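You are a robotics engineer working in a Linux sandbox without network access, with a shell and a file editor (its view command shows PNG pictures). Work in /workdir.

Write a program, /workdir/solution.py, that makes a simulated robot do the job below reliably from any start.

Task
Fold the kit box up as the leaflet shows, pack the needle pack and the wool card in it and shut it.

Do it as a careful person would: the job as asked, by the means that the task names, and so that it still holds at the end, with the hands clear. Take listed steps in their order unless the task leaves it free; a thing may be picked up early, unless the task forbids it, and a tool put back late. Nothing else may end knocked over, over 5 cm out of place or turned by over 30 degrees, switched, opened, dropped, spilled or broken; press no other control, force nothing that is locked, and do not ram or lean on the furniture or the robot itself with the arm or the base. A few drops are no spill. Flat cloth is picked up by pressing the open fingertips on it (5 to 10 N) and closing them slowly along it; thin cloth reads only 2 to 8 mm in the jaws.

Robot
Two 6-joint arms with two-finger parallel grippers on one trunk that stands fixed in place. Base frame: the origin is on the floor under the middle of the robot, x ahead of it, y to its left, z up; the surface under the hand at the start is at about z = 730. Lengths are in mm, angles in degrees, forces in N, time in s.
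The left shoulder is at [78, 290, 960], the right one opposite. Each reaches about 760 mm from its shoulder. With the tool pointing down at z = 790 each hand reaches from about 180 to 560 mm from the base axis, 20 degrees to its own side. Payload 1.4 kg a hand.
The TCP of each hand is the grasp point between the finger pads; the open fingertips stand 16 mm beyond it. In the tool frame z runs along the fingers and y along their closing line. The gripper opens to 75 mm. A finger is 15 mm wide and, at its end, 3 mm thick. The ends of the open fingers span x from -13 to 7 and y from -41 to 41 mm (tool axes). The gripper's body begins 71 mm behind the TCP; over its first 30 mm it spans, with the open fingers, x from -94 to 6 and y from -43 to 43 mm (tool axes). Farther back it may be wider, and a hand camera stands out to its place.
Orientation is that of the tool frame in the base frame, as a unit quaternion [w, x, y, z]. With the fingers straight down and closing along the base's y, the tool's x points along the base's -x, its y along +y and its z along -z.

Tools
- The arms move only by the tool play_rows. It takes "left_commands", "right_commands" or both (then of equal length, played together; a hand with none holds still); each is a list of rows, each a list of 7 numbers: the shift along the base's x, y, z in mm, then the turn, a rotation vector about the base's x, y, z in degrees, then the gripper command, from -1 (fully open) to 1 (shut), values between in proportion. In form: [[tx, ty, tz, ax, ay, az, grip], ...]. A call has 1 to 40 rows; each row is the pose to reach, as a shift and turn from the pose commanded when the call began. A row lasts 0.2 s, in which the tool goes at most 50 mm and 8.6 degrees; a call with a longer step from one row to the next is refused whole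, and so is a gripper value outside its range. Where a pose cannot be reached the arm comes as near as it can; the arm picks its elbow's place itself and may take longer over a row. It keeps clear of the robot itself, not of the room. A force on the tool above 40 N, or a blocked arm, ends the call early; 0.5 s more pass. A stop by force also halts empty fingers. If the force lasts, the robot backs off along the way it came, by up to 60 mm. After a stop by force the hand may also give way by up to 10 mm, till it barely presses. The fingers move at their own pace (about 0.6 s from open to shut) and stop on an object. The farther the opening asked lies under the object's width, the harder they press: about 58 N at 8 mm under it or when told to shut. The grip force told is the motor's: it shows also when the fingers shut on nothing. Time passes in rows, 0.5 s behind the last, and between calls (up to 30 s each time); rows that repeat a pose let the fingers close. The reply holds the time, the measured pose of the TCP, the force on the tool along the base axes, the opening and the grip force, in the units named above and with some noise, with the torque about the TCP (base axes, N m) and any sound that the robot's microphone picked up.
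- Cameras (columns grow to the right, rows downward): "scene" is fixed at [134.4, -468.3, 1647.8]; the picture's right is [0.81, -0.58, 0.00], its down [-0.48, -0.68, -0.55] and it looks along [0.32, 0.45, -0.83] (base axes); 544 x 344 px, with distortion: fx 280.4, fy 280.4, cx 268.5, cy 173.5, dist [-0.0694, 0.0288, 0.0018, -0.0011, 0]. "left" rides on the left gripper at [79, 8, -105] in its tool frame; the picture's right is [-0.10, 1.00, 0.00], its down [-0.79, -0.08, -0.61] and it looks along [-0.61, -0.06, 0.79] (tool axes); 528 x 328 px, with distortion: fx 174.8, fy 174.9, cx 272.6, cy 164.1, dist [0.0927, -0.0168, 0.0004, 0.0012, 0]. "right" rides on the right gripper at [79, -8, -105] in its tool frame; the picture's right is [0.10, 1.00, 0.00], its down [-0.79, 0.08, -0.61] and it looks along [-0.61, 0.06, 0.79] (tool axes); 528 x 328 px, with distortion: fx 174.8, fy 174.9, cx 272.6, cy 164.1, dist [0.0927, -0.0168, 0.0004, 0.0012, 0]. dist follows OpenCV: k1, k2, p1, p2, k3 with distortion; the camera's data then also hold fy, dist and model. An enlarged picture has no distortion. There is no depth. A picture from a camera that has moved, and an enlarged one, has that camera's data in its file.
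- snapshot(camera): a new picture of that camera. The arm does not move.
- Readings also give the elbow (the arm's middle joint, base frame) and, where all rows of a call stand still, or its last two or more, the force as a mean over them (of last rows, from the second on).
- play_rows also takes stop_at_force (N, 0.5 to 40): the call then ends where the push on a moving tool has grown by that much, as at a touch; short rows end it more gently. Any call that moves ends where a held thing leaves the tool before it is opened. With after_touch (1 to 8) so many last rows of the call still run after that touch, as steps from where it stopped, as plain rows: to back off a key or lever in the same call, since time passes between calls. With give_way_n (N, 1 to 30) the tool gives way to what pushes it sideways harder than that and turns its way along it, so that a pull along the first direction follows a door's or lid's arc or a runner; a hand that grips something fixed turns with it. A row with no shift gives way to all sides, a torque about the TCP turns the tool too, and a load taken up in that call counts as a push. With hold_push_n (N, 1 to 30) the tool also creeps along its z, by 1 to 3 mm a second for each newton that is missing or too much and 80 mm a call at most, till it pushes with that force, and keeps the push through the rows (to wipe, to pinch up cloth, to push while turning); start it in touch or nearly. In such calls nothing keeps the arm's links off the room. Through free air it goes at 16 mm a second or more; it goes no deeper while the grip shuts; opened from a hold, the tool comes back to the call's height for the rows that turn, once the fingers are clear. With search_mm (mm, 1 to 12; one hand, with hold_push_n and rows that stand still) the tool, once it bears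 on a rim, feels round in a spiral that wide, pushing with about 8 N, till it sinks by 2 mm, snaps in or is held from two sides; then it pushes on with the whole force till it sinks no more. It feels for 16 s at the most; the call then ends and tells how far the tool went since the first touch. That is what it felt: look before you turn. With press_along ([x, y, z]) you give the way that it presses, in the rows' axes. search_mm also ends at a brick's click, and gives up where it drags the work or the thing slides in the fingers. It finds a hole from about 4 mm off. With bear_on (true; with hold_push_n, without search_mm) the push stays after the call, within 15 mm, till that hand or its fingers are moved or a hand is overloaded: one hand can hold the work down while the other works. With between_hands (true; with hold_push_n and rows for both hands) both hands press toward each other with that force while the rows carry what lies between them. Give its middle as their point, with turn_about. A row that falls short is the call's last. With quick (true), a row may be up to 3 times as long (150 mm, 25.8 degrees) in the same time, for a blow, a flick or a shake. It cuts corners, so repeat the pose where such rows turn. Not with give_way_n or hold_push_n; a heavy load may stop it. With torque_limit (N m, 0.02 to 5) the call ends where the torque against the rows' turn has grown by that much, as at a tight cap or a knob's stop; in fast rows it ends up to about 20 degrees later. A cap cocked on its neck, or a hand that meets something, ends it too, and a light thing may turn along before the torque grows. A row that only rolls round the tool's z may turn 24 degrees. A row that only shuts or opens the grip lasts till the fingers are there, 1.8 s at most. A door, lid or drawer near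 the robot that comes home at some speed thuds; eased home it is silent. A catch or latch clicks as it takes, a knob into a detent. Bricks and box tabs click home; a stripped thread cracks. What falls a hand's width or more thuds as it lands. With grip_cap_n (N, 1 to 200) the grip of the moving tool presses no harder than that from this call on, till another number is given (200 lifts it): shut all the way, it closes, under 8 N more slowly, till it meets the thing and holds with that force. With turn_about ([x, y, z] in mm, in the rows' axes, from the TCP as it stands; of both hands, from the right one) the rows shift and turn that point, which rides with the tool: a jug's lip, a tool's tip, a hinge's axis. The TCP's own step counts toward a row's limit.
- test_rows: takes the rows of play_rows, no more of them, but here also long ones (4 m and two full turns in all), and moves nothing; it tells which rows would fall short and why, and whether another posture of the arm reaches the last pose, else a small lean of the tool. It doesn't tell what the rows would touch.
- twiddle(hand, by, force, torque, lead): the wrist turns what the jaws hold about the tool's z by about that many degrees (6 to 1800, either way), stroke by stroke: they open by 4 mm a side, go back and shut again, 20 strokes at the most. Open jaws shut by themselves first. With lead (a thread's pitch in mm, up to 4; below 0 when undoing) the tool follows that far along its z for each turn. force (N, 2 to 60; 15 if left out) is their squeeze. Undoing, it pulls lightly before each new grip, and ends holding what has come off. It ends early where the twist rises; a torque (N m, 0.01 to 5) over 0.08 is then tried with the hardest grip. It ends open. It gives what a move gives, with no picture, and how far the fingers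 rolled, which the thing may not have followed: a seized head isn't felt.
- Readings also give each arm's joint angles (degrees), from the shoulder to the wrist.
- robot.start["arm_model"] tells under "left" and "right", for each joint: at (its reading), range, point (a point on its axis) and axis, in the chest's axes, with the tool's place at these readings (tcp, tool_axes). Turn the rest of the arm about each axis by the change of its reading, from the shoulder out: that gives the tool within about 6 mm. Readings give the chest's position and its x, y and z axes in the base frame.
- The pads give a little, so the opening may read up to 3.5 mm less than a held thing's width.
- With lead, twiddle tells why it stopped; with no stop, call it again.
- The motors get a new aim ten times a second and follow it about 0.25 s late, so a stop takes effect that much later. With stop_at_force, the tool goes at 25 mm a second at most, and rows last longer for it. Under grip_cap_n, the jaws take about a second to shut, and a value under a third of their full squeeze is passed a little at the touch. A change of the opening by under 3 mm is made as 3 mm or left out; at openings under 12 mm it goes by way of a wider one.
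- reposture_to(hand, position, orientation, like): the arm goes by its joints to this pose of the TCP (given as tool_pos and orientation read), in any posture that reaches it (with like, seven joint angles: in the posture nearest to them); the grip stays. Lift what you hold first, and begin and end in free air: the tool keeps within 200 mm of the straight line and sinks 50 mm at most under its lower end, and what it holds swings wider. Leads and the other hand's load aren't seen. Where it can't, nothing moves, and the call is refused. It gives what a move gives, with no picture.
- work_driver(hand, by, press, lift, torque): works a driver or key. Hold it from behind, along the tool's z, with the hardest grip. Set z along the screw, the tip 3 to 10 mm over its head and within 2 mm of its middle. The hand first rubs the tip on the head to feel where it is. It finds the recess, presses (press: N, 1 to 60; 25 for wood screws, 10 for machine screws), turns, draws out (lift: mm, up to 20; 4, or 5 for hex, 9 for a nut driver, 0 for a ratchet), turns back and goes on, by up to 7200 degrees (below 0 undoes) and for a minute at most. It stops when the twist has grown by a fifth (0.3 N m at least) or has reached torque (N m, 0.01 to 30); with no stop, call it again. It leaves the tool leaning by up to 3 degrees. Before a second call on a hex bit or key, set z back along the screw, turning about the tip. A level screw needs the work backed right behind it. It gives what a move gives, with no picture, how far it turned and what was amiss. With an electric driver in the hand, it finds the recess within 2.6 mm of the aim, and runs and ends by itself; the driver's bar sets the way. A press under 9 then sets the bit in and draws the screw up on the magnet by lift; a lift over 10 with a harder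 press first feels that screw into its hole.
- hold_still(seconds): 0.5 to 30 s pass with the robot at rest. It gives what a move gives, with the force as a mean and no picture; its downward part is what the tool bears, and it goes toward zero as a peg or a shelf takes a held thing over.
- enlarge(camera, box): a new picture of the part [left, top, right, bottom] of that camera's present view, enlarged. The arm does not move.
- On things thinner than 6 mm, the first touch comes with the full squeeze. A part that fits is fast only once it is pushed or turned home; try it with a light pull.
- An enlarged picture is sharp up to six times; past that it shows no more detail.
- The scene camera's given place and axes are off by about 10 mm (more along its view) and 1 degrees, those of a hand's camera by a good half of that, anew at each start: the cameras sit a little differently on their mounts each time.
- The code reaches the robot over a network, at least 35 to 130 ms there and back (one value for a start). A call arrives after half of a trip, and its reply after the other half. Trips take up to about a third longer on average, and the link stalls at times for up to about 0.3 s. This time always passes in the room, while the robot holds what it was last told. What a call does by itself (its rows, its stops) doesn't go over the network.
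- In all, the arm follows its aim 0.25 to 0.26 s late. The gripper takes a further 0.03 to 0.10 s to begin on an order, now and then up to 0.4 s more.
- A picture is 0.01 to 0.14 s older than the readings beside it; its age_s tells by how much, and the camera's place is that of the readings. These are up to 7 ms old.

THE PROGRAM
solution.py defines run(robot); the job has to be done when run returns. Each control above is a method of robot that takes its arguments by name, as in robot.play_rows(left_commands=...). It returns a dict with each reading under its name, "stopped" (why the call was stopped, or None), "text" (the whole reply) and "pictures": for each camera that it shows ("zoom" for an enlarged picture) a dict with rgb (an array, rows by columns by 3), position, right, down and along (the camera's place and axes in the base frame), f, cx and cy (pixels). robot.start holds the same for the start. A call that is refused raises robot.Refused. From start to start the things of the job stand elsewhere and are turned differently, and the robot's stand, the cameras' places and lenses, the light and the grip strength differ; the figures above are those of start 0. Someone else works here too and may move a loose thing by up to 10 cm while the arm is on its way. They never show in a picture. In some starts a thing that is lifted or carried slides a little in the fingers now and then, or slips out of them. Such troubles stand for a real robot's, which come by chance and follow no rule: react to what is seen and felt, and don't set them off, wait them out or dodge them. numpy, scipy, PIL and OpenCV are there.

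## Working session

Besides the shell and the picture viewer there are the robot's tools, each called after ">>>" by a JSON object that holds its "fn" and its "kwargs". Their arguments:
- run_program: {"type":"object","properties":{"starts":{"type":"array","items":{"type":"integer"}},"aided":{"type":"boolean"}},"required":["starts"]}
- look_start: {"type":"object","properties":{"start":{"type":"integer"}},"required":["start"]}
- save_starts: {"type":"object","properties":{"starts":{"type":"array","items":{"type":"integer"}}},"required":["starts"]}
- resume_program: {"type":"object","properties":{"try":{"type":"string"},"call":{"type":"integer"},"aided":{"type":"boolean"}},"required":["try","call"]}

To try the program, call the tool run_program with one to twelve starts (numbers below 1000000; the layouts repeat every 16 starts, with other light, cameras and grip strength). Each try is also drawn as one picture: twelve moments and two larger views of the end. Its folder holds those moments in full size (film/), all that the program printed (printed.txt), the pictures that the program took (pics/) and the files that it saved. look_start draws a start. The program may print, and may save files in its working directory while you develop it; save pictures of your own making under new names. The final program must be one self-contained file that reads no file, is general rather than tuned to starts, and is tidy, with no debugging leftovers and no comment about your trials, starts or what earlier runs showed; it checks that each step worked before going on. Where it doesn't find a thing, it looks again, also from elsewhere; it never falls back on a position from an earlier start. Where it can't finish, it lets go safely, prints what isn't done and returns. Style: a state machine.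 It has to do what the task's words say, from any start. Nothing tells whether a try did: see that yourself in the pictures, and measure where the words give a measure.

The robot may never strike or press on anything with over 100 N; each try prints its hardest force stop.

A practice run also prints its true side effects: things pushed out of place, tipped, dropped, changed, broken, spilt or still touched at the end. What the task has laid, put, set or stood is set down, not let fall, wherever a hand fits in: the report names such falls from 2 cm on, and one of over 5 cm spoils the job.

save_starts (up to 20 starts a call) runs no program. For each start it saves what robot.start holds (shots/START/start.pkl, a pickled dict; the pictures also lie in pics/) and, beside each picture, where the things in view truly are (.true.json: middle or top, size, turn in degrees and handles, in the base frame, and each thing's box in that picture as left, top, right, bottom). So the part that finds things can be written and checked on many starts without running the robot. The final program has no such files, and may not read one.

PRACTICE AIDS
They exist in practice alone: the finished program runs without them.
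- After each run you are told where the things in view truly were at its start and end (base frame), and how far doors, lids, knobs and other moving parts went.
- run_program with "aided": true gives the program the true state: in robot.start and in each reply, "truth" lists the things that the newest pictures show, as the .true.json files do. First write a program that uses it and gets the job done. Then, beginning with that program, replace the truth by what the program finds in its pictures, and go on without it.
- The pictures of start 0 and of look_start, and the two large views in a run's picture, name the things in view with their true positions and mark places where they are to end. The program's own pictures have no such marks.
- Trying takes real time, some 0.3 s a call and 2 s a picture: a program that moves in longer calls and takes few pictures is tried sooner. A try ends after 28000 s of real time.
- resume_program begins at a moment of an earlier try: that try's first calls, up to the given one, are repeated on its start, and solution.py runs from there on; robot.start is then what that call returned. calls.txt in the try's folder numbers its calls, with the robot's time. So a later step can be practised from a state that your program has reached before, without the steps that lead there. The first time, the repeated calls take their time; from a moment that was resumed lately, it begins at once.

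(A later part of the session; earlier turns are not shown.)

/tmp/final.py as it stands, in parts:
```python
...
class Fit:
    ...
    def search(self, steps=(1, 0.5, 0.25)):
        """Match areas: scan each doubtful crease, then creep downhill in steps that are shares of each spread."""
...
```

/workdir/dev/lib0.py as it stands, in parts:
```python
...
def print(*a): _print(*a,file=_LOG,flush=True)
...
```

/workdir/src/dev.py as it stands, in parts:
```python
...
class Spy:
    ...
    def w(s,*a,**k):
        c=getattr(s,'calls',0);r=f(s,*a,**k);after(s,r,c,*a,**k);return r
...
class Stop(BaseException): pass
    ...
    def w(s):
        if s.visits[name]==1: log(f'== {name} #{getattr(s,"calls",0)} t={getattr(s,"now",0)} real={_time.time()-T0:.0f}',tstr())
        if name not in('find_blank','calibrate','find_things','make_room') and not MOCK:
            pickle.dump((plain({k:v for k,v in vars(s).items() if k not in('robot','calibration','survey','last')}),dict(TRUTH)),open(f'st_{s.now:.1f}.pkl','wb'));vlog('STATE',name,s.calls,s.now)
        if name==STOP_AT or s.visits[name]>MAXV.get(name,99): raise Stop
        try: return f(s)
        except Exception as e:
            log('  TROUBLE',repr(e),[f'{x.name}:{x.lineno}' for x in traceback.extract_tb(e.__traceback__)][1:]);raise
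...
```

View /workdir/runs/104_start120/film.png

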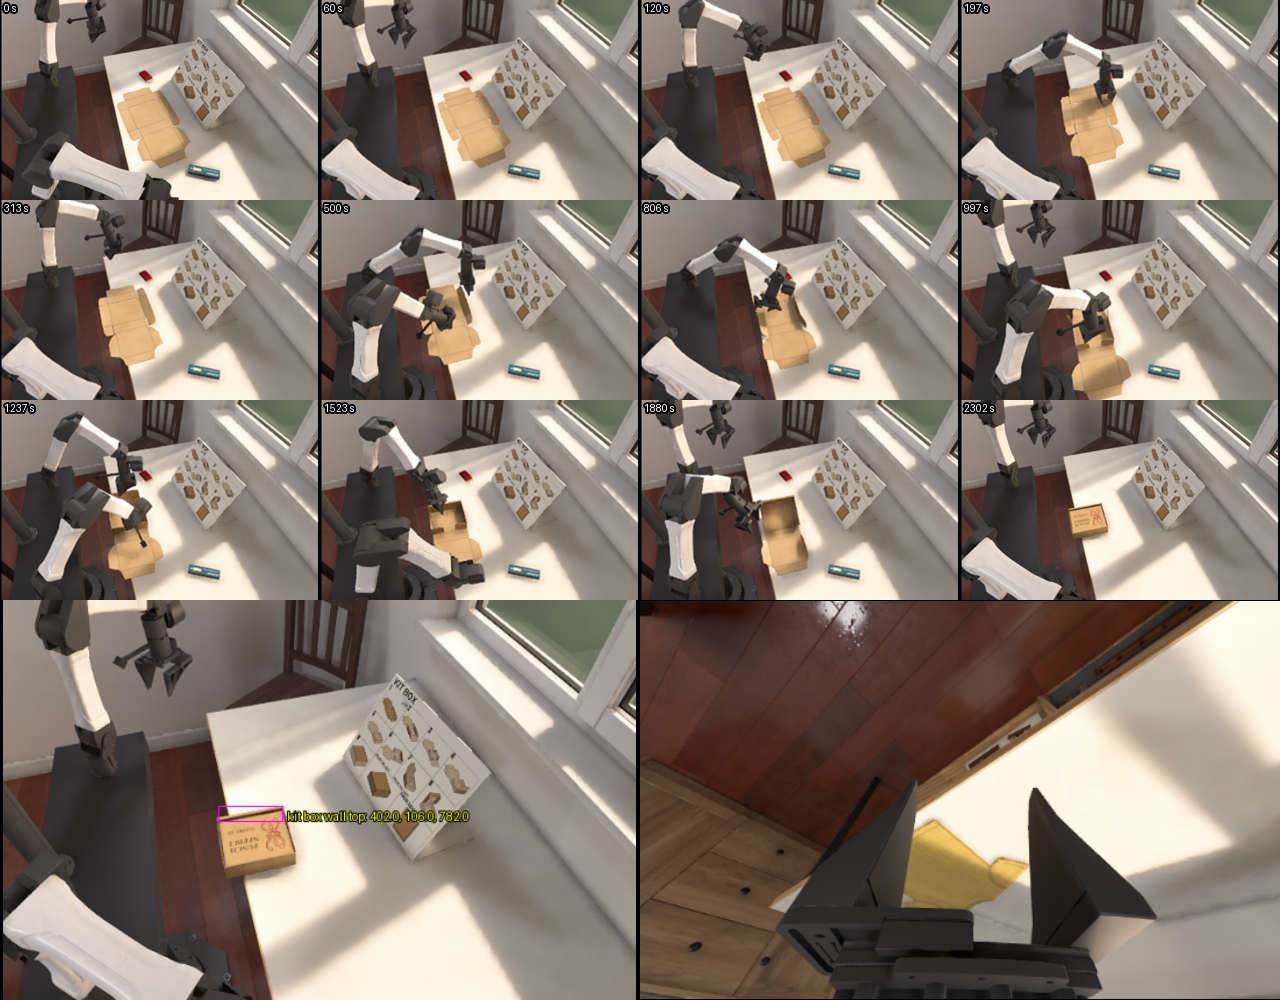

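```bash
cd /workdir; cat cl.sh; ./cl.sh 104_start114 1151 1220 | cut -c1-260; sed -n 85,121p runs/104_start114/log.txt | cut -c1-160
```

```text
#!/bin/bash
# cl.sh RUN from to [pattern-to-drop]
awk -v a=$2 -v b=$3 '{if(match($0,/^ +#[0-9]+/)){n=substr($1,2)+0}; if(n>=a&&n<=b)print}' /workdir/runs/$1*/calls_log.txt | grep -v "${4:-settle\|travel}" | sed 's/  */ /g;s/\[ /[/g;s/ \]/]/g;s/^ //;s/ [a-z_<>]*\// /' | cut -c1-200
#1154 shut_lid:1652 l[-0.2 190.3 80.2] m[0.2 1.8 -0.5] w0.0 g20 F2 L3 r[8.1 -49.6 120.3] m[0.9 0.5 2.] w75.1 g0 F1 L5 | 
#1160 shut_lid:1655 l[-1. 192.9 80.7] m[1. -0.7 -1.] w0.0 g20 F1 L4 r[-0.9 -77.3 47.5] m[0.9 1.8 0.8] w13.3 g0 F2 L5 | 
#1161 shut_lid:1656 l[-1. 192.9 80.7] m[1. -0.7 -1.] w0.0 g20 F1 L4 r[-0.3 -77.1 45.4] m[0.3 1.1 -1.4] w13.3 g0 F1 L8 | 
#1162 shut_lid:1657 l[-1.1 192.9 80.7] m[1.1 -0.7 -1.] w0.0 g20 F2 L4 r[-2.6 -83. 41.5] m[2.6 5. 3.8] w10.4 g51 F14 L36 | 
#1163 shut_lid:1658 l[-0. 163.1 80.3] m[0. -0.9 -0.6] w0.0 g20 F2 L2 r[-2.6 -83. 41.6] m[2.6 5. 3.7] w10.4 g51 F12 L36 | 
#1164 step:1649 l[-0.8 130.1 106.3] m[0.8 -0.8 -1.5] w0.0 g20 F2 L4 r[-2.5 -83.7 41.7] m[2.5 5.7 3.6] w10.4 g50 F11 L35 | 
#1165 step:1649 l[-0.2 65.5 117.9] m[0.2 2.9 -1.1] w0.0 g20 F3 L4 r[-2.6 -83.7 41.7] m[2.6 5.7 3.6] w10.0 g51 F12 L33 | 
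#1166 step:1649 l[-1. 51.2 115.6] m[1. -0.8 -3.6] w0.0 g20 F3 L8 r[-4.6 -86.7 30.9] m[4.6 8.7 14.4] w15.9 g18 F9 L21 | 
#1167 step:1649 l[0.3 43. 110.7] m[-0.3 -5.4 -6.1] w0.0 g20 F5 L15 r[-4.6 -87. 30.8] m[4.6 9. 14.5] w15.5 g17 F9 L21 | 
#1168 step:1649 l[0. 37.7 107.2] m[-0. -10. -11.7] w0.0 g20 F8 L23 r[-4.4 -86.3 31.4] m[4.4 8.3 13.9] w15.5 g17 F7 L11 | 
#1169 step:1649 l[-0.4 32.2 97.5] m[0.4 -12.4 -13.2] w0.0 g20 F10 L27 r[-4.1 -86.8 31.6] m[4.1 8.8 13.7] w15.9 g18 F8 L11 | 
#1170 step:1649 l[-1.4 38.3 83.9] m[1.4 -19. -0.5] w0.0 g19 F5 L24 r[-4.3 -86.9 33.8] m[4.3 8.9 13.3] w15.2 g14 F5 L17 | 
#1171 step:1649 l[-2.8 40.3 70.1] m[2.8 -22.6 10.2] w0.0 g20 F12 L26 r[-5.8 -89.5 35.1] m[5.8 11.5 14.5] w13.7 g6 F8 L31 | 
#1172 step:1649 l[-2.9 41.2 67.9] m[2.9 -26.1 6.2] w0.0 g20 F16 L44 r[-5.6 -89.1 36.4] m[5.6 11.1 13.2] w13.7 g6 F8 L34 | 
#1173 step:1649 l[-2.7 41.8 66.3] m[2.7 -28.6 1.2] w0.0 g20 F16 L56 r[-5.9 -88.4 35.6] m[5.9 10.4 13.4] w14.1 g8 F4 L24 | 
#1174 step:1649 l[-2.7 41.3 65.7] m[2.7 -28.9 -2.6] w0.0 g20 F20 L57 r[-6.1 -88.4 35.3] m[6.1 10.4 12.6] w14.8 g12 F4 L15 | 
#1175 step:1649 l[-3.1 38.1 63.3] m[3.1 -26.1 -2.6] w0.0 g20 F11 L40 r[-6.1 -87.5 36.9] m[6.1 9.5 7.5] w18.1 g29 F4 L12 | 
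NOTE shut_lid:1665 row 2 (right hand): the held thing left the tool; the comma
#1176 shut_lid:1665 l[-3.2 37.5 63.9] m[3.2 -25.4 -3.1] w0.0 g20 F4 L41 r[-4.7 -107. 61.7] m[4.7 3.4 6.7] w12.6 g0 F1 L17 | 
#1177 shut_lid:1665 l[-3. 37.1 61.5] m[3. -25.1 -0.7] w0.0 g20 F15 L38 r[-4.4 -108.2 64.4] m[4.4 4.6 3.9] w12.2 g0 F2 L15 | 
#1178 shut_lid:1666 l[-3.2 36.6 60.7] m[3.2 -25.1 -5.5] w0.0 g20 F16 L41 r[-4.4 -108.2 64.4] m[4.4 4.6 3.9] w12.2 g0 F3 L15 | 
#1179 shut_lid:1667 l[-3.3 36.3 60.7] m[3.3 -24.8 -5.6] w0.0 g20 F16 L42 r[-4.3 -108.3 64.6] m[4.3 4.7 3.7] w12.2 g0 F2 L14 | 
#1180 lift:1098 l[-4.2 26.3 92.6] m[4.2 -14.7 12.5] w0.0 g20 F1 L19 r[-4.1 -105.9 67.1] m[4.1 2.3 1.2] w12.6 g0 F1 L12 | 
shut_lid #1151-1180
see r (393,-103,8) bw=33 l=23 q0.78/193/2
STATE shut 1189 2376.4
#1191 shut_lid:1652 l[-6.2 179.8 90.4] m[6.2 0.9 -2.4] w0.0 g17 F2 L9 r[30.8 27.1 101.3] m[2.5 -2.7 -0.7] w74.7 g0 F1 L7 | 
#1197 shut_lid:1655 l[1.9 180.9 88.2] m[-1.9 -0.3 -0.2] w0.0 g18 F2 L6 r[-0.8 -76.4 47.4] m[0.8 0.9 0.9] w13.3 g0 F2 L4 | 
#1198 shut_lid:1656 l[1.9 180.9 88.3] m[-1.9 -0.3 -0.3] w0.0 g18 F2 L6 r[0.5 -76.2 46.] m[-0.5 0.2 -2.] w13.3 g0 F0 L7 | 
#1199 shut_lid:1657 l[2. 180.8 88.3] m[-2. -0.2 -0.3] w0.0 g17 F3 L6 r[-0.7 -77.4 40.1] m[0.7 -0.6 5.2] w13.7 g5 F8 L32 | 
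#1200 shut_lid:1658 l[3.6 148.9 90.9] m[-3.6 1.7 -2.9] w0.0 g18 F1 L8 r[-0.6 -77.8 40.1] m[0.6 -0.2 5.2] w13.7 g5 F9 L32 | 
#1201 step:1649 l[1.4 105.8 116.8] m[-1.4 1.3 -5.6] w0.0 g18 F2 L7 r[-0.4 -77.6 40.4] m[0.4 -0.4 4.9] w13.7 g5 F8 L32 | 
#1202 step:1649 l[2.1 51.7 117.6] m[-2.1 4.2 -4.1] w0.0 g18 F3 L6 r[-0.3 -77.4 40.4] m[0.3 -0.6 4.9] w13.7 g5 F8 L29 | 
#1203 step:1649 l[2.3 43.6 118.7] m[-2.3 6.8 -6.7] w0.0 g17 F2 L7 r[-0.3 -77.2 40.5] m[0.3 -0.8 4.8] w13.7 g5 F9 L29 | 
#1204 step:1649 l[2.6 33.3 114.] m[-2.6 4.4 -9.3] w0.0 g18 F6 L10 r[-0.4 -76.8 40.6] m[0.4 -1.2 4.7] w13.7 g5 F9 L29 | 
#1205 step:1649 l[2.6 31.6 113.2] m[-2.6 -4. -17.8] w0.0 g17 F8 L24 r[-0.6 -75.9 41.5] m[0.6 -2.1 3.8] w13.7 g5 F6 L18 | 
#1206 step:1649 l[2.2 30.2 111.9] m[-2.2 -10.3 -27.5] w0.0 g17 F12 L38 r[-0.4 -76.2 41.4] m[0.4 -1.8 3.9] w13.7 g5 F7 L18 | 
NOTE step:1649 row 2 (right hand): the held thing left the tool; the comma
#1207 step:1649 l[0.2 32.8 114.] m[-0.2 -13.5 -30.6] w0.0 g18 F1 L45 r[-0.8 -76.5 42.5] m[0.8 -1.5 4.6] w12.9 g0 F1 L6 | 
#1208 step:1649 l[3.3 27.9 110.4] m[-3.3 -8.6 -27.] w0.0 g17 F16 L40 r[-0.1 -78.5 41.5] m[0.1 0.5 5.6] w12.9 g3 F3 L7 | 
#1209 step:1649 l[3.5 27. 109.3] m[-3.5 -9.3 -29.] w0.0 g18 F19 L54 r[-0.3 -78.1 40.9] m[0.3 0.1 8.6] w12.9 g1 F3 L16 | 
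#1210 step:1649 l[3.4 26.1 106.9] m[-3.4 -11. -32.9] w0.0 g17 F29 L88 r[-0.6 -77.7 41.1] m[0.6 -0.3 8.4] w12.9 g1 F4 L19 | 
#1211 step:1649 l[2.8 28.4 102.8] m[-2.8 -15.1 -35.3] w0.0 g17 F29 L100 r[-0.3 -77.7 41.9] m[0.3 -0.3 7.] w12.9 g1 F1 L8 | 
#1212 step:1649 l[1.1 32.2 97.1] m[-1.1 -19.8 -34.1] w0.0 g18 F28 L93 r[0.2 -78.7 42.] m[-0.2 0.7 5.9] w12.9 g1 F2 L4 | 
#1213 step:1649 l[1.4 32.3 97.2] m[-1.4 -20.3 -36.5] w0.0 g18 F23 L73 r[-0.5 -78.6 43.5] m[0.5 0.6 1.] w13.3 g4 F1 L3 | 
NOTE shut_lid:1665 row 2 (right hand): the held thing left the tool; the comma
#1214 shut_lid:1665 l[-1.2 35.9 101.5] m[1.2 -23.9 -40.7] w0.0 g18 F1 L77 r[1.3 -102.9 65.9] m[-1.3 -0.7 2.5] w12.6 g0 F0 L9 | 
#1215 shut_lid:1665 l[1.9 34.5 95.5] m[-1.9 -22.5 -34.7] w0.0 g18 F23 L72 r[0.3 -104.4 66.7] m[-0.3 0.8 1.7] w12.6 g0 F1 L8 | 
#1216 shut_lid:1666 l[1.9 33.8 94.4] m[-1.9 -22.2 -39.2] w0.0 g18 F25 L77 r[0.4 -104.4 66.8] m[-0.4 0.9 1.6] w12.6 g0 F1 L8 | 
#1217 shut_lid:1667 l[1.9 33.5 93.] m[-1.9 -22. -37.8] w0.0 g17 F25 L76 r[0.6 -104.8 67.] m[-0.6 1.2 1.4] w12.6 g0 F1 L8 | 
#1218 lift:1098 l[6.4 17.4 96.4] m[-6.4 -5.9 8.7] w0.0 g17 F3 L17 r[0.8 -104.9 67.] m[-0.8 1.3 1.4] w12.6 g0 F2 L8 | 
shut_lid #1189-1218
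  stroke rlw l cam+1 tilt0 roll33 d21 peak61 N20 room36
  NOTE stroke/roll_over:1401 row 6 (left hand): the arm was blocked (hand on something o
  TROUBLE Trouble('the robot stopped a move') ['lid_creases:2034', 'stroke:1415', 'roll_over:1401', 'move:365', 'move_both:374', 'play:410']
  see l (397,-47,6)  llw=4 rlw=23 lf=5 q0.93/259/2 TIP None
  stroke rlw l cam+1 tilt0 roll33 d23 peak76 N18 room43
  see l (392,-47,6)  rlw=31 q0.92/205/2 TIP None
  stroke rlw l cam+1 tilt0 roll45 d23 peak157 N21 room38
  NOTE stroke/roll_over:1401 row 6 (left hand): the arm was blocked (hand on something o
  TROUBLE Trouble('the robot stopped a move') ['lid_creases:2034', 'stroke:1415', 'roll_over:1401', 'move:365', 'move_both:374', 'play:410']
  see l (382,-50,7)  llw=0 rlw=38 lf=6 q0.88/274/2 TIP None
  lead #827-833
  see l (389,-49,4)  q0.94/146/1 TIP None
  stroke rlw l cam+1 tilt0 roll45 d25 peak160 N19 room37
  see l (384,-52,4)  rlw=92 q0.94/322/2 TIP None
  stroke llw l cam+1 tilt0 roll33 d10 peak40 N23 room26
  see l (384,-50,4)  llw=16 q0.88/323/2 TIP None
  stroke llw l cam+1 tilt0 roll33 d22 peak66 N23 room24
  see l (383,-50,4)  llw=30 q0.93/320/2 TIP None
  stroke llw l cam+1 tilt0 roll45 d22 peak157 N23 room7
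  see l (387,-49,3)  llw=76 q0.78/298/2
  raise_lid #929-948
  see l (388,-50,3)  bw=45 lf=4 l=-4 q0.85/393/2
  lead #955-962
  see l (383,-45,3)  l=2 q0.93/187/1 TIP None
  stroke llw l cam+1 tilt15 roll45 d44 peak167 N23 room8
  see l (383,-43,3)  llw=96 q0.89/441/3 TIP None
  lead #989-995
  see l (404,-27,4)  q0.96/234/1 TIP None
  stroke lf l cam-1 tilt0 roll33 d14 peak47 N23 room37
  see l (402,-28,4)  lf=18 q0.85/421/3 TIP None
  stroke lf l cam-1 tilt0 roll33 d23 peak71 N23 room35
  see l (401,-28,4)  lf=25 q0.81/420/3 TIP None
  stroke lf l cam-1 tilt0 roll33 d22 peak78 N23 room36
  see l (402,-31,4)  lf=34 q0.90/587/3 TIP None
  stroke lf l cam-1 tilt0 roll33 d25 peak128 N23 room34
  see l (402,-29,4)  lf=70 q0.96/354/2 TIP None
== rock_back #1095 t=2187.0 real=1052 
```

```bash
cd /workdir; cat src/e_move.py
```

```text
# ---------------------------------------------------------------- getting about and looking

GAZE = vec(-sind(18), 0, cosd(18))   # the middle of what the fingers leave free of the picture
LOOKOUTS = [(hand, x, y) for x, y in ((300, 180), (330, 430), (420, 120), (450, 350)) for hand in HANDS]


def fingertip(R, toward, width, tilt=0):
    """The tool point at the end of the pad of the finger that lies toward a direction; if tilted, its low corner."""
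    return vec(6 * np.sign(tilt), np.sign(R[:, 1] @ toward) * width / 2, 16)


def leaning(camera_side, lean, toward=None):
    """The tool pointing down, with its wrist leant toward a direction (by default the camera's side)."""
    toward = camera_side if toward is None else toward
    return turn(np.cross(Z, toward) * lean) @ tool_axes(-Z, camera_side)


def clearance(hand, aim, points):
    balls = bulk(hand, aim)[:-5]
    return np.min(cdist(balls[:, :3], points) - balls[:, 3:], initial=100)


def best(options, what):
    """The choice with the highest score among (score, choice) pairs."""
    if not options:
        raise Trouble(f"no way was found to {what}")
    return max(options, key=lambda option: option[0])[1]


class Mover(Body):
    """Free moves round the box, and pictures that keep its model true."""

    def __init__(self, robot):
        super().__init__(robot)
        self.box = None
        self.table_edge, self.far_limit = -np.inf, np.inf
        self.framing = {}

    def balls(self, hand):
        return bulk(hand, self.arms[hand].aim)

    def holding(self, hand):
        return self.arms[hand].aim.force.any()

    def above(self, hand, aim, margin=20):
        """The aim, lifted till the hand and its load pass over the box and over low things."""
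        load = [(*(aim.tcp + aim.R @ ball[:3]), ball[3]) for ball in self.carrying]
        balls = np.vstack([bulk(hand, aim)[:-5], *load])
        lift = np.max(TABLE + (0 if load else 45) + balls[:, 3] - balls[:, 2])
        if self.box:
            cloud = self.box.airspace
            reach = (balls[:, 3:] + margin) ** 2 - cdist(balls[:, :2], cloud[:, :2], "sqeuclidean")
            lift = max(lift, np.max(np.where(reach > 0, cloud[:, 2] + np.sqrt(abs(reach)) - balls[:, 2:3], 0)))
        return aim.but(max(lift, 0) * Z)

    def route(self, hand, aim):
        """Up, across by the joints, and down to an aim. The arm draws in where it gets no higher as it is."""
        arm, options = self.arms[hand], []
        start, end = (arm.reachable(self.above(hand, a.about(TIP).but(force=(0, 0, 0))))
                      for a in (arm.aim.but(width=max(arm.aim.width, aim.width)), aim))
        q0, q1 = arm.joints(start)[0], arm.joints(end)[0]
        count = int(max(abs(q1 - q0).max() / 7, np.linalg.norm(end.place - start.place) / 30)) + 2
        for bow in (0, 50, 100, 150):
            across = [arm.aim_at(q, start.width) for q in np.linspace(q0, q1, count)]
            across = [a.but(bow * min(1, 2.5 * t, 2.5 - 2.5 * t) * unit((arm_foot(hand) - a.place) * (1, 1, 0)))
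                      for a, t in zip(across, np.linspace(0, 1, count))]
            heights = np.maximum([self.above(hand, a).place[2] for a in across], min(start.place[2], end.place[2]))
            heights = np.minimum(np.maximum.accumulate(heights), np.maximum.accumulate(heights[::-1])[::-1])
            way = [arm.reachable(a.but((heights[max(i - 1, 0):i + 2].max() - a.place[2]) * Z))
                   for i, a in enumerate(across)]
            lack = sum(self.above(hand, a, 14).place[2] - a.place[2] for a in way)
            options.append((-lack - bow / 20, [a.but(width=aim.width) for a in way]))
            if lack < 3:
                break
        return [start.but(width=arm.aim.width), *best(options, "get across"), end, aim]

    def travel(self, hand, aim, yielding=False):
        """Go to an aim through free air. The other hand makes way first, unless it holds the box."""
        arm = self.arms[hand]
        if arm.unsure:
            self.lift(hand, 30)
            arm.regain()
        way = self.route(hand, aim)
        if not yielding and not self.holding(other(hand)):
            if min(gap(bulk(hand, step), self.balls(other(hand))) for step in way) < 25:
                self.park(other(hand))
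        arm.trim[:] = 0
        self.move(hand, *way, aim, stride=40, swing=7.5)
        if arm.unsure:
            arm.regain()
            self.move(hand, aim)

    def park(self, hand):
        place = arm_foot(hand) * (1, 1.6, 1) + 190 * X
        aim = Aim(place - 15 * Z, leaning(unit(arm_foot(hand) - place), 0), OPEN)
        if np.linalg.norm(self.arms[hand].place() - aim.place) > 30:
            self.travel(hand, aim, yielding=True)

    def approach(self, hand, aim, within=2.0):
        self.travel(hand, aim)
        self.settle(hand, within=within)

    def lift(self, hand, by=40):
        arm = self.arms[hand]
        eased = arm.aim.but(force=(0, 0, 0))
        self.move(hand, eased, arm.reachable(eased.but(by * Z)))

    def let_go(self, hand, width=30, by=45):
        """Open the jaws and draw them back along the fingers."""
        arm = self.arms[hand]
        self.move(hand, arm.aim.but(force=(0, 0, 0), width=width))
        self.move(hand, arm.reachable(arm.aim.but(-by * arm.aim.R[:, 2])))

    def picture(self, hand, table_edge=-np.inf):
        picture = self.robot.snapshot(camera=hand)["pictures"][hand]
        view = View(self.arms[hand], picture, self.balls(other(hand)), table_edge)
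        if self.arms[hand].width > OPEN - 3:
            self.framing[hand] = view
        return view

    def lookout(self, hand, x, y):
        """A picture from high above the table."""
        self.travel(hand, Aim(vec(x, y if hand == "left" else -y, 970), leaning(-X, 10), OPEN))
        return self.picture(hand, self.table_edge)

    def viewpoints(self, hand, target, distance):
        """The free poses from which a hand's camera faces a target."""
        arm, home, aims = self.arms[hand], bearing(arm_foot(hand) - target), []
        holder = self.balls(other(hand)) if self.holding(other(hand)) else None
        for side, lean, roll in product(range(-105, 106, 35), (-15, 5, 25, 42), (-28, 0, 28)):
            R = turn(heading(home + side) * roll) @ leaning(heading(home + side), lean)
            aim = Aim(target, R, OPEN, HAND_CAMERA + distance * GAZE).about(TIP)
            if arm.room([aim]) > 4:
                aim = self.above(hand, aim, 30)
                balls = bulk(hand, aim)
                if (arm.room([aim]) > 4 and trunk_gap(hand, balls) > 20
                        and np.max(balls[:-5, 0] + balls[:-5, 3]) < self.far_limit
                        and (holder is None or gap(balls, holder) > 35)):
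                    aims.append(aim)
        return aims

    def foresee(self, hand, fit, aims):
        return fit.foresee([self.framing[hand].imagined(aim) for aim in aims], self.balls(other(hand)), self.table_edge)

    def look(self, hand, folded=(), touched=(), guesses=()):
        """Measure where the box lies, the creases that were just folded, and those that may have shifted a little.

        Guesses are other sets of angles that may have come about; the second view is chosen to show the first of
        them. A crease that shows poorly keeps its expected angle, unless the pictures speak against it.
        """
        arm, views, tried = self.arms[hand], [], []
        creases = {**dict.fromkeys(touched, 6.0), **dict.fromkeys(folded, 25.0)}
        rivals = [self.box.but(guess) for guess in guesses]
        if self.box.angles["back wall"] > 25 > self.box.angles["lid"]:
            creases = {"back wall": 4.0, "lid": 3.0, **creases}
            rivals.append(self.box.but({"tipped": 1 - self.box.angles["tipped"]}))
        wanted = vec(1, 1, 0.4, *[1.2 if name in folded else 4 for name in creases])
        fit = Fit(views, self.box, creases)
        if not self.holding(other(hand)):
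            self.park(other(hand))
        for count in range(5):
            foreseen = Fit([], rivals[0], creases) if guesses and count == 1 else fit
            box = foreseen.box
            target = 0.3 * box.place(0, 0) + 0.7 * np.mean([box.middle(name) for name in folded or ["floor"]], axis=0)
            aims = self.viewpoints(hand, target, 240) or self.viewpoints(hand, target, 360)
            aims = [aim for aim in aims if all(abs(arm.joints(aim)[0] - q).max() > 12 for q in tried)] or aims
            if not aims:
                break
            options = [(-np.sum((doubt / wanted) ** 2) - 0.004 * abs(arm.joints(aim)[0] - arm.q).max(), aim)
                       for aim, (doubt, _) in zip(aims, self.foresee(hand, foreseen, aims))]
            self.travel(hand, best(options, "look at the box"))
            views.append(self.picture(hand, self.table_edge))
            tried.append(arm.q)
            fit = Fit(views, self.box, creases).search().refine()
            for rival in (Fit(views, self.box, creases), *[Fit(views, box, creases).search() for box in rivals]):
                if rival.refine().share > fit.share + 0.04 and rival.count > 0.9 * fit.count:
                    fit = rival
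            if not fit.is_sound():
                views = views[-1:]
                fit = Fit(views, find_moved(views, [self.box, *rivals]), creases).search().refine()
            if fit.is_sound() and fit.count > 40:
                doubts, expected = np.sqrt(np.diag(fit.covariance)), fit.prior.angles
                self.box = fit.box.but(expected)
                if len(views) > 2 or len(views) > bool(folded) and np.all(doubts < 2 * wanted):
                    self.box = fit.box.but({name: expected[name] for name, change, doubt
                                            in zip(creases, fit.values[3:], doubts[3:]) if abs(change) < 2 * doubt > 6})
                    return
        self.box = find_lost([self.lookout(*post) for post in LOOKOUTS], self.box)
        raise Trouble("the box does not show as it should")
```

```bash
cd /workdir; for d in runs/104_*; do echo $d; grep -a "shut_lid:165[567]\|shut_lid:1665" $d/calls_log.txt | grep -v NOTE | head -4 | sed 's/  */ /g;s/\[ /[/g;s/ \]/]/g;s/^ //;s/ [a-z_<>]*\// /' | sed -E 's/[lr]\[[-0-9. ]* (1[0-9][0-9]|[23][0-9]|[0-9]|1[0-9])\.[0-9]? [0-9.]*\] m\[[^]]*\] w0[^ ]* g[0-9]* F[0-9]* L[0-9]*//' | cut -c1-130; done; grep -a -n "" runs/104_start114/calls.txt | sed -n 1158,1168p | cut -c1-300
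```

```text
runs/104_start112
#1195 shut_lid:1655  r[1.9 -78.2 47.7] m[-1.9 2.7 0.6] w12.0 g0 F0 L4 | 
#1196 shut_lid:1656  r[0.3 -77.9 44.9] m[-0.3 1.9 -0.9] w12.0 g0 F2 L8 | 
#1197 shut_lid:1657  r[0.4 -79.8 41.3] m[-0.4 1.8 4.] w12.7 g3 F8 L42 | 
#1211 shut_lid:1665  r[0.7 -103.8 66.2] m[-0.7 0.2 2.1] w12.0 g0 F1 L10 | 
runs/104_start113
#1128 shut_lid:1655  r[0.3 -75.4 48.3] m[-0.3 -0.1 -0.] w12.5 g0 F1 L1 | 
#1129 shut_lid:1656  r[1.2 -75.3 43.3] m[-1.2 -0.7 0.7] w12.5 g1 F2 L4 | 
#1130 shut_lid:1657  r[0.4 -77.3 40.6] m[-0.4 -0.7 4.7] w12.7 g3 F6 L35 | 
#1144 shut_lid:1665  r[1.3 -99.2 62.8] m[-1.3 -4.4 5.6] w12.5 g0 F0 L16 | 
runs/104_start114
#1160 shut_lid:1655  r[-0.9 -77.3 47.5] m[0.9 1.8 0.8] w13.3 g0 F2 L5 | 
#1161 shut_lid:1656  r[-0.3 -77.1 45.4] m[0.3 1.1 -1.4] w13.3 g0 F1 L8 | 
#1162 shut_lid:1657  r[-2.6 -83. 41.5] m[2.6 5. 3.8] w10.4 g51 F14 L36 | 
#1176 shut_lid:1665  r[-4.7 -107. 61.7] m[4.7 3.4 6.7] w12.6 g0 F1 L17 | 
runs/104_start115
#1159 shut_lid:1655 l[1.1 -76.9 47.7] m[-1.1 1.4 0.6] w12.2 g0 F1 L7  | 
#1160 shut_lid:1656 l[0.5 -76.8 45.4] m[-0.5 0.8 -1.4] w12.2 g0 F2 L8  | 
#1161 shut_lid:1657 l[0.9 -78.5 40.7] m[-0.9 0.5 4.6] w12.9 g4 F10 L40  | 
#1175 shut_lid:1665 l[2.2 -101.4 68.2] m[-2.2 -2.2 0.2] w12.2 g0 F1 L9  | 
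runs/104_start116
#1224 shut_lid:1655  r[3.6 -75.9 49.8] m[-3.6 0.4 -1.5] w12.0 g0 F1 L3 | 
#1225 shut_lid:1656  r[2.7 -76. 45.8] m[-2.7 0. -1.8] w12.0 g0 F1 L4 | 
#1226 shut_lid:1657  r[2.6 -77.9 42.2] m[-2.6 -0.1 3.1] w12.5 g3 F6 L33 | 
#1240 shut_lid:1665  r[0.7 -102.4 69.8] m[-0.7 -1.2 -1.4] w12.0 g0 F2 L9 | 
runs/104_start117
#1122 shut_lid:1655 l[-0.2 -76.8 48.4] m[0.2 1.3 -0.1] w12.1 g0 F2 L4  | 
#1123 shut_lid:1656 l[0.2 -77.1 45.2] m[-0.2 1.1 -1.2] w12.1 g0 F1 L6  | 
#1124 shut_lid:1657 l[0.2 -78.8 41.6] m[-0.2 0.8 3.7] w12.6 g3 F6 L37  | 
#1138 shut_lid:1665 l[-1. -103.5 68.6] m[1. -0.1 -0.2] w12.1 g0 F1 L9  | 
runs/104_start118
#1105 shut_lid:1655  r[-4.4 -75.5 45.2] m[4.4 0. 3.1] w12.5 g0 F2 L3 | 
#1106 shut_lid:1656  r[-2.8 -75.5 43.4] m[2.8 -0.5 0.6] w12.5 g0 F2 L7 | 
#1107 shut_lid:1657  r[-3.5 -76.9 39.8] m[3.5 -1.1 5.5] w13.1 g3 F7 L35 | 
#1122 shut_lid:1665  r[-1.2 -103.1 63.3] m[1.2 -0.5 5.] w12.0 g0 F1 L10 | 
runs/104_start119
#1048 shut_lid:1655  r[-0.4 -76.1 48.3] m[0.4 0.6 -0.] w11.8 g0 F3 L8 | 
#1049 shut_lid:1656  r[0.1 -76.2 46.5] m[-0.1 0.2 -2.5] w11.8 g0 F1 L5 | 
#1050 shut_lid:1657  r[-0.6 -78.5 40.8] m[0.6 0.5 4.5] w12.5 g3 F7 L31 | 
#1064 shut_lid:1665  r[-0.4 -102.7 70.9] m[0.4 -0.9 -2.5] w11.8 g0 F1 L12 | 
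runs/104_start120
#1147 shut_lid:1655 l[0.4 -78.1 46.5] m[-0.4 2.6 1.8] w14.7 g0 F2 L4  | 
#1148 shut_lid:1656 l[0. -78.2 44.2] m[-0. 2.2 -0.2] w14.7 g0 F1 L6  | 
#1149 shut_lid:1657 l[1.7 -79.8 39.2] m[-1.7 1.8 6.1] w13.1 g6 F10 L33  | 
#1163 shut_lid:1665 l[3. -101.7 66.5] m[-3. -1.9 1.9] w12.0 g0 F1 L12  | 
runs/104_start121
#1165 shut_lid:1655  r[-1.4 -75.5 46.5] m[1.4 0. 1.8] w11.9 g0 F3 L4 | 
#1166 shut_lid:1656  r[-0.4 -75.6 45.1] m[0.4 -0.4 -1.1] w11.9 g0 F2 L9 | 
#1167 shut_lid:1657  r[-1.3 -77.2 40.8] m[1.3 -0.8 4.5] w12.5 g2 F7 L37 | 
#1181 shut_lid:1665  r[0.3 -101.6 70.3] m[-0.3 -2. -2.] w11.9 g0 F2 L6 | 
runs/104_start122
#1163 shut_lid:1655  r[-2.2 -77.6 47.1] m[2.2 2.1 1.2] w12.0 g0 F1 L5 | 
#1164 shut_lid:1656  r[-1.7 -77.4 44.2] m[1.7 1.4 -0.2] w12.0 g0 F1 L7 | 
#1165 shut_lid:1657  r[-1.9 -78.8 41.7] m[1.9 0.8 3.6] w12.5 g4 F8 L39 | 
#1179 shut_lid:1665  r[-0.9 -102. 64.9] m[0.9 -1.6 3.4] w12.7 g0 F1 L11 | 
runs/104_start123
#1131 shut_lid:1655  r[1.3 -76.6 49.] m[-1.3 1.1 -0.7] w12.0 g0 F1 L4 | 
#1132 shut_lid:1656  r[-1.3 -76.9 45.2] m[1.3 0.9 -1.2] w12.0 g0 F2 L7 | 
#1133 shut_lid:1657  r[-1.6 -78.4 41.6] m[1.6 0.4 3.7] w12.4 g2 F6 L38 | 
#1147 shut_lid:1665  r[-0.7 -102.8 68.8] m[0.7 -0.8 -0.5] w12.0 g0 F2 L8 | 
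1158:1158 2331.0 s play_rows
1159:1159 2331.8 s play_rows
1160:1160 2332.8 s play_rows
1161:1161 2333.5 s play_rows
1162:1162 2335.2 s play_rows
1163:1163 2336.0 s play_rows
1164:1164 2337.4 s play_rows
1165:1165 2339.2 s play_rows
1166:1166 2340.8 s play_rows
1167:1167 2341.8 s play_rows
1168:1168 2342.8 s play_rows
```

```bash
cd /workdir; ./cl.sh 104_start114 1153 1163 NOTHING | cut -c1-260; ./cl.sh 104_start113 1121 1131 NOTHING | cut -c1-260; ls runs/104_start114/film runs/104_start114/pics | tail -n 45 | tr '\n' ' '; grep -n "edge\|calib" runs/104_start114/log.txt
```

```text
#1153 travel:1080 l[2.8 258.8 105.] m[-2.8 -0.5 -2.5] w0.0 g20 F2 L6 r[8.1 -49.7 120.4] m[0.9 0.6 1.9] w75.1 g0 F0 L5 | 
#1154 shut_lid:1652 l[-0.2 190.3 80.2] m[0.2 1.8 -0.5] w0.0 g20 F2 L3 r[8.1 -49.6 120.3] m[0.9 0.5 2.] w75.1 g0 F1 L5 | 
#1155 travel:1080 l[-0.7 190. 80.1] m[0.7 2.2 -0.4] w0.0 g20 F1 L3 r[-1.4 -89.9 47.] m[1.4 -0.1 1.3] w13.3 g0 F2 L5 | 
#1156 settle:423 l[3.8 191.5 82.7] m[-3.8 0.6 -3.] w0.0 g20 F1 L6 r[-1.2 -90.5 48.2] m[1.2 0.5 0.1] w13.3 g0 F1 L3 | 
#1157 settle:423 l[-3.8 191.8 77.6] m[3.8 0.4 2.2] w0.0 g20 F1 L7 r[1.8 -89.9 49.1] m[-1.8 -0.1 -0.8] w13.3 g0 F2 L2 | 
#1158 settle:423 l[1.8 192.2 80.3] m[-1.8 -0.1 -0.6] w0.0 g20 F1 L7 r[1.1 -89.9 47.6] m[-1.1 -0.1 0.7] w13.3 g0 F2 L3 | 
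#1159 settle:423 l[-1. 192.9 80.7] m[1. -0.7 -1.] w0.0 g20 F1 L4 r[-1.4 -90. 47.9] m[1.4 0. 0.4] w13.3 g0 F1 L8 | 
#1160 shut_lid:1655 l[-1. 192.9 80.7] m[1. -0.7 -1.] w0.0 g20 F1 L4 r[-0.9 -77.3 47.5] m[0.9 1.8 0.8] w13.3 g0 F2 L5 | 
#1161 shut_lid:1656 l[-1. 192.9 80.7] m[1. -0.7 -1.] w0.0 g20 F1 L4 r[-0.3 -77.1 45.4] m[0.3 1.1 -1.4] w13.3 g0 F1 L8 | 
#1162 shut_lid:1657 l[-1.1 192.9 80.7] m[1.1 -0.7 -1.] w0.0 g20 F2 L4 r[-2.6 -83. 41.5] m[2.6 5. 3.8] w10.4 g51 F14 L36 | 
#1163 shut_lid:1658 l[-0. 163.1 80.3] m[0. -0.9 -0.6] w0.0 g20 F2 L2 r[-2.6 -83. 41.6] m[2.6 5. 3.7] w10.4 g51 F12 L36 | 
#1121 travel:1080 l[-0.8 262.9 93.2] m[0.8 -0.2 2.8] w0.0 g11 F1 L3 r[7.2 -46.4 118.8] m[2.7 -2.4 3.5] w74.9 g0 F1 L3 | 
#1122 shut_lid:1652 l[-1.9 197. 71.6] m[1.9 -1.2 4.] w0.0 g11 F3 L8 r[7.1 -46.4 118.8] m[2.8 -2.4 3.6] w74.9 g0 F1 L3 | 
#1123 travel:1080 l[-1.3 196.2 71.6] m[1.3 -0.5 4.] w0.0 g10 F2 L8 r[-3.5 -88.7 45.2] m[3.5 -1.3 3.1] w12.5 g0 F0 L3 | 
#1124 settle:423 l[0.8 195.8 77.] m[-0.8 -0.1 -1.4] w0.0 g11 F0 L9 r[-2.1 -91. 46.8] m[2.1 1. 1.5] w12.5 g0 F1 L15 | 
#1125 settle:423 l[0. 195. 74.7] m[-0. 0.8 1.] w0.0 g10 F2 L7 r[3.3 -89.9 50.5] m[-3.3 -0.1 -2.2] w12.5 g0 F2 L10 | 
#1126 settle:423 l[1.5 195.6 75.8] m[-1.5 0.2 -0.2] w0.0 g10 F3 L2 r[-1.8 -89.9 48.5] m[1.8 -0.1 -0.2] w12.5 g0 F1 L5 | 
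#1127 settle:423 l[-2.6 195.4 74.5] m[2.6 0.3 1.1] w0.0 g10 F2 L8 r[-1.1 -89.7 47.7] m[1.1 -0.3 0.6] w12.5 g0 F1 L2 | 
#1128 shut_lid:1655 l[-2.4 195.5 75.1] m[2.4 0.2 0.5] w0.0 g10 F1 L7 r[0.3 -75.4 48.3] m[-0.3 -0.1 -0.] w12.5 g0 F1 L1 | 
#1129 shut_lid:1656 l[-2.5 195.5 75.1] m[2.5 0.2 0.5] w0.0 g10 F1 L7 r[1.2 -75.3 43.3] m[-1.2 -0.7 0.7] w12.5 g1 F2 L4 | 
#1130 shut_lid:1657 l[-2.5 195.5 75.1] m[2.5 0.2 0.5] w0.0 g10 F1 L7 r[0.4 -77.3 40.6] m[-0.4 -0.7 4.7] w12.7 g3 F6 L35 | 
#1131 shut_lid:1658 l[-1.9 166.3 76.3] m[1.9 -0.6 -0.7] w0.0 g10 F3 L5 r[0.5 -77.5 40.5] m[-0.5 -0.5 4.8] w12.7 g2 F7 L35 | 
747_left.png 749_left.json 749_left.png 777_left.json 777_left.png 779_left.json 779_left.png 788_left.json 788_left.png 811_left.json 811_left.png 813_left.json 813_left.png 822_left.json 822_left.png 845_left.json 845_left.png 847_left.json 847_left.png 865_left.json 865_left.png 868_left.json 868_left.png 887_left.json 887_left.png 890_left.json 890_left.png 899_left.json 899_left.png 921_left.json 921_left.png 923_left.json 923_left.png 944_left.json 944_left.png 946_left.json 946_left.png 967_left.json 967_left.png 969_left.json 969_left.png 992_left.json 992_left.png 994_left.json 994_left.png 2:== calibrate #4 t=7.0 real=4 
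3:  calib 17 [2.7 1.9 3.2 1.5 2.8 1.5 4.1 1.8 1.6 1.  1.6 2.2 2.4 1.7 1.7 1.8 2.5] [-0.2 -0.6 -0.5] [-0.1 -0.2  0.5]
4:  edge 200.0 far 589 find_things [400.5 -97.7  17.9] 
```

```bash
cd /workdir; cat > t46.py <<'E'
import sys,glob,re,numpy as np
np.set_printoptions(precision=0,suppress=True,linewidth=220)
rows=[]
for d in sorted(sum([glob.glob(f'runs/{r}_*') for r in sys.argv[1:]],[])):
    L=[l for l in open(d+'/calls_log.txt',errors='ignore') if re.search(r'#\d+ \S*(shut_lid/step|shut/shut_lid)',l)]
    seq=[]
    for l in L:
        m=re.findall(r'([lr])\[(.*?)\] m\[(.*?)\] w([\d.-]+) g(-?\d+)',l)
        if len(m)<2: continue
        v=[np.array([*map(float,x[1].split()),*map(float,x[2].split()),float(x[3]),float(x[4])]) for x in m]
        v.sort(key=lambda a:-a[1])
        seq.append(('step' in l,v[0],v[1]))
    st=[s for s in seq if s[0]][:13]
    if not st: continue
    print(d[5:],'lid mz',np.array([s[1][5] for s in st]),'my',np.array([s[1][4] for s in st]))
    print('     guide mz',np.array([s[2][5] for s in st]),'my',np.array([s[2][4] for s in st]))
E
python3 t46.py 104 101
```

```text
101_start100 lid mz [-2. -4. -4. -6. -5. -3. -3. -1. 20. 17. 13. 11.] my [ 3.  6.  4.  5.  6.  6.  8.  8.  5.  0. -0. -1.]
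     guide mz [ 5.  5.  5.  5.  4.  4.  4.  7.  6.  6.  6. -4.] my [-1. -1. -1. -0. -1. -1. -3. -3. -7. -7. -7. -2.]
101_start101 lid mz [-2. -1. -4. -3. -3. -2.  1. -0. 16. 15. 11. 11.] my [ 0.  2. -1.  1.  0.  2.  3.  2.  2. -4. -5. -6.]
     guide mz [ 5.  5.  5.  5.  4.  4.  4.  7.  7.  6.  7. -2.] my [ 0.  0.  0.  0. -1. -1. -2. -2. -5. -5. -5. -3.]
101_start102 lid mz [-3. -4. -5. -6. -5. -4. -2. -2. -1. 15. 14. 10.  8.] my [ 1.  2. -0.  1.  2.  2.  3.  4.  4.  3. -2. -3. -4.]
     guide mz [ 5.  5.  5.  5.  4.  4.  4.  5.  8.  7.  7.  7. -0.] my [ 1.  0.  0.  0. -1. -1. -1. -1. -2. -5. -5. -4. -4.]
101_start103 lid mz [ 1.  1. -1. -1. -0.  0.  4.  1. 15. 14. 10.  9.] my [ 1.  1. -1. -1. -0. -1. -1. -2. -1. -6. -7. -6.]
     guide mz [4. 4. 4. 4. 3. 3. 4. 7. 6. 6. 6. 2.] my [-1. -1. -1. -1. -2. -2. -3. -3. -4. -4. -3. -4.]
101_start104 lid mz [-2. -2. -5. -6. -5. -7. -1. -1. 15. 15. 11.  9.] my [ 2.  7.  2.  2.  4. -0. -3. -3.  2. -3. -4. -4.]
     guide mz [4. 4. 4. 4. 3. 3. 6. 8. 8. 7. 7. 3.] my [2. 4. 4. 5. 4. 4. 2. 2. 2. 1. 2. 1.]
101_start105 lid mz [-1. -0. -2. -1. -2.  1.  0.  0. 18. 15. 10.  9.] my [-1.  1. -2. -0.  0.  1.  1.  1.  0. -4. -5. -4.]
     guide mz [4. 4. 4. 4. 3. 3. 3. 6. 6. 6. 6. 2.] my [-1. -2. -1. -2. -2. -2. -2. -3. -4. -4. -4. -4.]
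101_start106 lid mz [-3. -3. -3. -3. -3. -2. -2. -2. -3. 14. 14. 10.  8.] my [ 4.  6.  3.  3.  5.  8.  8.  9.  9. 10.  4.  3.  2.]
     guide mz [5. 5. 5. 5. 5. 5. 5. 6. 9. 9. 8. 8. 2.] my [ 1.  1.  0.  0. -1. -1. -1. -2. -2. -4. -4. -4. -4.]
101_start108 lid mz [-2.  1. -2. -1. -0.  2.  0. -1. 16. 15. 10. 10.] my [ 0.  3. -1.  3.  4.  4.  4.  3.  3. -2. -2. -2.]
     guide mz [ 3.  4.  4.  4.  3.  3.  3.  6.  6.  6.  6. -0.] my [-0. -0. -0. -0. -1. -1. -2. -2. -5. -5. -4. -3.]
101_start110 lid mz [-3.  1. -1. -1. -2. -2. -2. -3. 17. 19. 14. 11.] my [2. 5. 3. 4. 8. 8. 7. 7. 6. 2. 1. 1.]
     guide mz [ 4.  3.  4.  3.  2.  2.  1.  4.  3.  0.  3. -4.] my [ 2.  1.  1.  1. -1. -1. -0. -3. -4. -5. -3. -3.]
101_start111 lid mz [-1. -1. -2. -2. -2. -1. -1. -1. 16. 14.  9. 10.] my [ 2.  4.  1.  2.  1.  2.  1.  1.  3. -2. -3. -5.]
     guide mz [ 4.  4.  4.  4.  3.  3.  3.  6.  6.  5.  5. -2.] my [ 1. -0. -0. -0. -1. -1. -2. -3. -3. -4. -4. -2.]
104_start112 lid mz [-1. -2. -3. -3. -2. -0.  1. -0. 15. 16. 11.  9.] my [ 3.  4.  2.  3.  3.  4.  4.  4.  4. -2. -3. -2.]
     guide mz [ 4.  4.  4.  4.  4.  4.  4.  7.  7.  6.  7. -0.] my [ 2.  2.  2.  2.  1.  1. -1. -1. -4. -4. -3. -2.]
104_start113 lid mz [ 0. -3. -4. -4. -4. -2. -0. -1. 14. 14.  9.  7.] my [ 1.  1. -3. -2. -1. -0.  1.  1.  2. -4. -5. -4.]
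     guide mz [5. 5. 5. 5. 4. 4. 4. 8. 8. 8. 8. 4.] my [-0. -1. -1. -1. -2. -2. -2. -3. -4. -4. -4. -4.]
104_start114 lid mz [ -2.  -1.  -4.  -6. -12. -13.  -0.  10.   6.   1.  -3.  -3.  -6.] my [ -1.   3.  -1.  -5. -10. -12. -19. -23. -26. -29. -29. -26.   1.]
     guide mz [ 4.  4. 14. 14. 14. 14. 13. 14. 13. 13. 13.  8.  5.] my [ 6.  6.  9.  9.  8.  9.  9. 12. 11. 10. 10. 10. -0.]
104_start115 lid mz [-3. -3. -5. -4. -4. -5. -4. -3. 18. 13.  9.  8.] my [ 3.  3.  1.  3.  4.  5.  5.  6.  4.  1. -1. -1.]
     guide mz [4. 4. 5. 5. 4. 4. 4. 8. 7. 7. 7. 0.] my [ 0. -0. -0. -0. -1. -1. -2. -2. -5. -6. -5. -5.]
104_start116 lid mz [-3. -2. -4. -4. -4. -2. -1. -1. 19. 20. 16. 12.] my [ 1.  6.  3.  4.  4.  6.  6.  6.  4. -2. -3. -3.]
     guide mz [ 4.  4.  4.  4.  3.  3.  4.  6.  4.  2.  2. -4.] my [ 0.  0.  0.  0. -1. -1. -2. -3. -6. -7. -5. -3.]
104_start117 lid mz [ 0.  1. -0. -1.  0.  2.  3.  1. 15. 15. 11.  9.] my [ 1.  2. -2. -1.  0.  2.  3.  1.  1. -4. -5. -5.]
     guide mz [ 4.  4.  4.  4.  3.  3.  3.  7.  5.  5.  5. -2.] my [ 0. -0. -0. -0. -1. -1. -2. -2. -5. -4. -4. -3.]
104_start118 lid mz [-3. -3. -5. -5. -4. -3. -3. -2. -2. 14. 14.  9.  5.] my [-1.  2. -1.  1.  3.  3.  1.  1.  2.  2. -3. -4. -3.]
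     guide mz [6. 6. 6. 6. 5. 5. 5. 5. 9. 9. 8. 9. 5.] my [-1. -1. -1. -2. -2. -2. -2. -3. -3. -5. -6. -5. -5.]
104_start119 lid mz [-2. -1. -3. -3. -2. -0.  1. -1. 15. 14. 10.  9.] my [ 0.  3.  0.  2.  2.  2.  3.  2.  3. -2. -3. -3.]
     guide mz [ 4.  4.  4.  4.  3.  3.  4.  7.  6.  6.  6. -4.] my [ 0.  0.  0.  0. -0. -0. -2. -2. -3. -3. -3. -2.]
104_start120 lid mz [-0.  2. -0. -1.  0.  1.  0.  1. 16. 15. 11.  7.] my [ 1.  4.  1.  1.  1.  2.  2.  2.  2. -3. -4. -3.]
     guide mz [6. 6. 6. 6. 5. 5. 5. 9. 9. 8. 9. 5.] my [ 2.  2.  1.  1.  1.  1.  0. -1. -2. -3. -2. -2.]
104_start121 lid mz [-1. -3. -4. -4. -4. -4. -3. -2. 13. 12.  8.  9.] my [-2. -0. -3. -1. -1. -1. -1. -1.  0. -5. -6. -6.]
     guide mz [ 4.  4.  4.  4.  4.  4.  4.  7.  7.  7.  7. -0.] my [-1. -1. -1. -1. -2. -2. -2. -3. -4. -5. -4. -3.]
104_start122 lid mz [ 0.  3.  2.  3.  1.  1. -1. -2. 16. 15. 10. 11.] my [2. 4. 1. 2. 5. 7. 6. 5. 6. 1. 0. 1.]
     guide mz [4. 4. 4. 4. 3. 3. 4. 7. 7. 7. 7. 3.] my [ 1.  0.  0.  0. -1. -1. -1. -1. -3. -4. -3. -3.]
104_start123 lid mz [-2. -0. -3. -3. -2. -1.  1.  0. 18. 16. 12. 10.] my [ 2.  4.  0.  3.  3.  3.  4.  3.  2. -2. -4. -3.]
     guide mz [ 4.  4.  4.  4.  4.  4.  4.  6.  6.  6.  6. -2.] my [ 0.  0.  0.  0. -0. -0. -2. -2. -4. -4. -4. -3.]
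```

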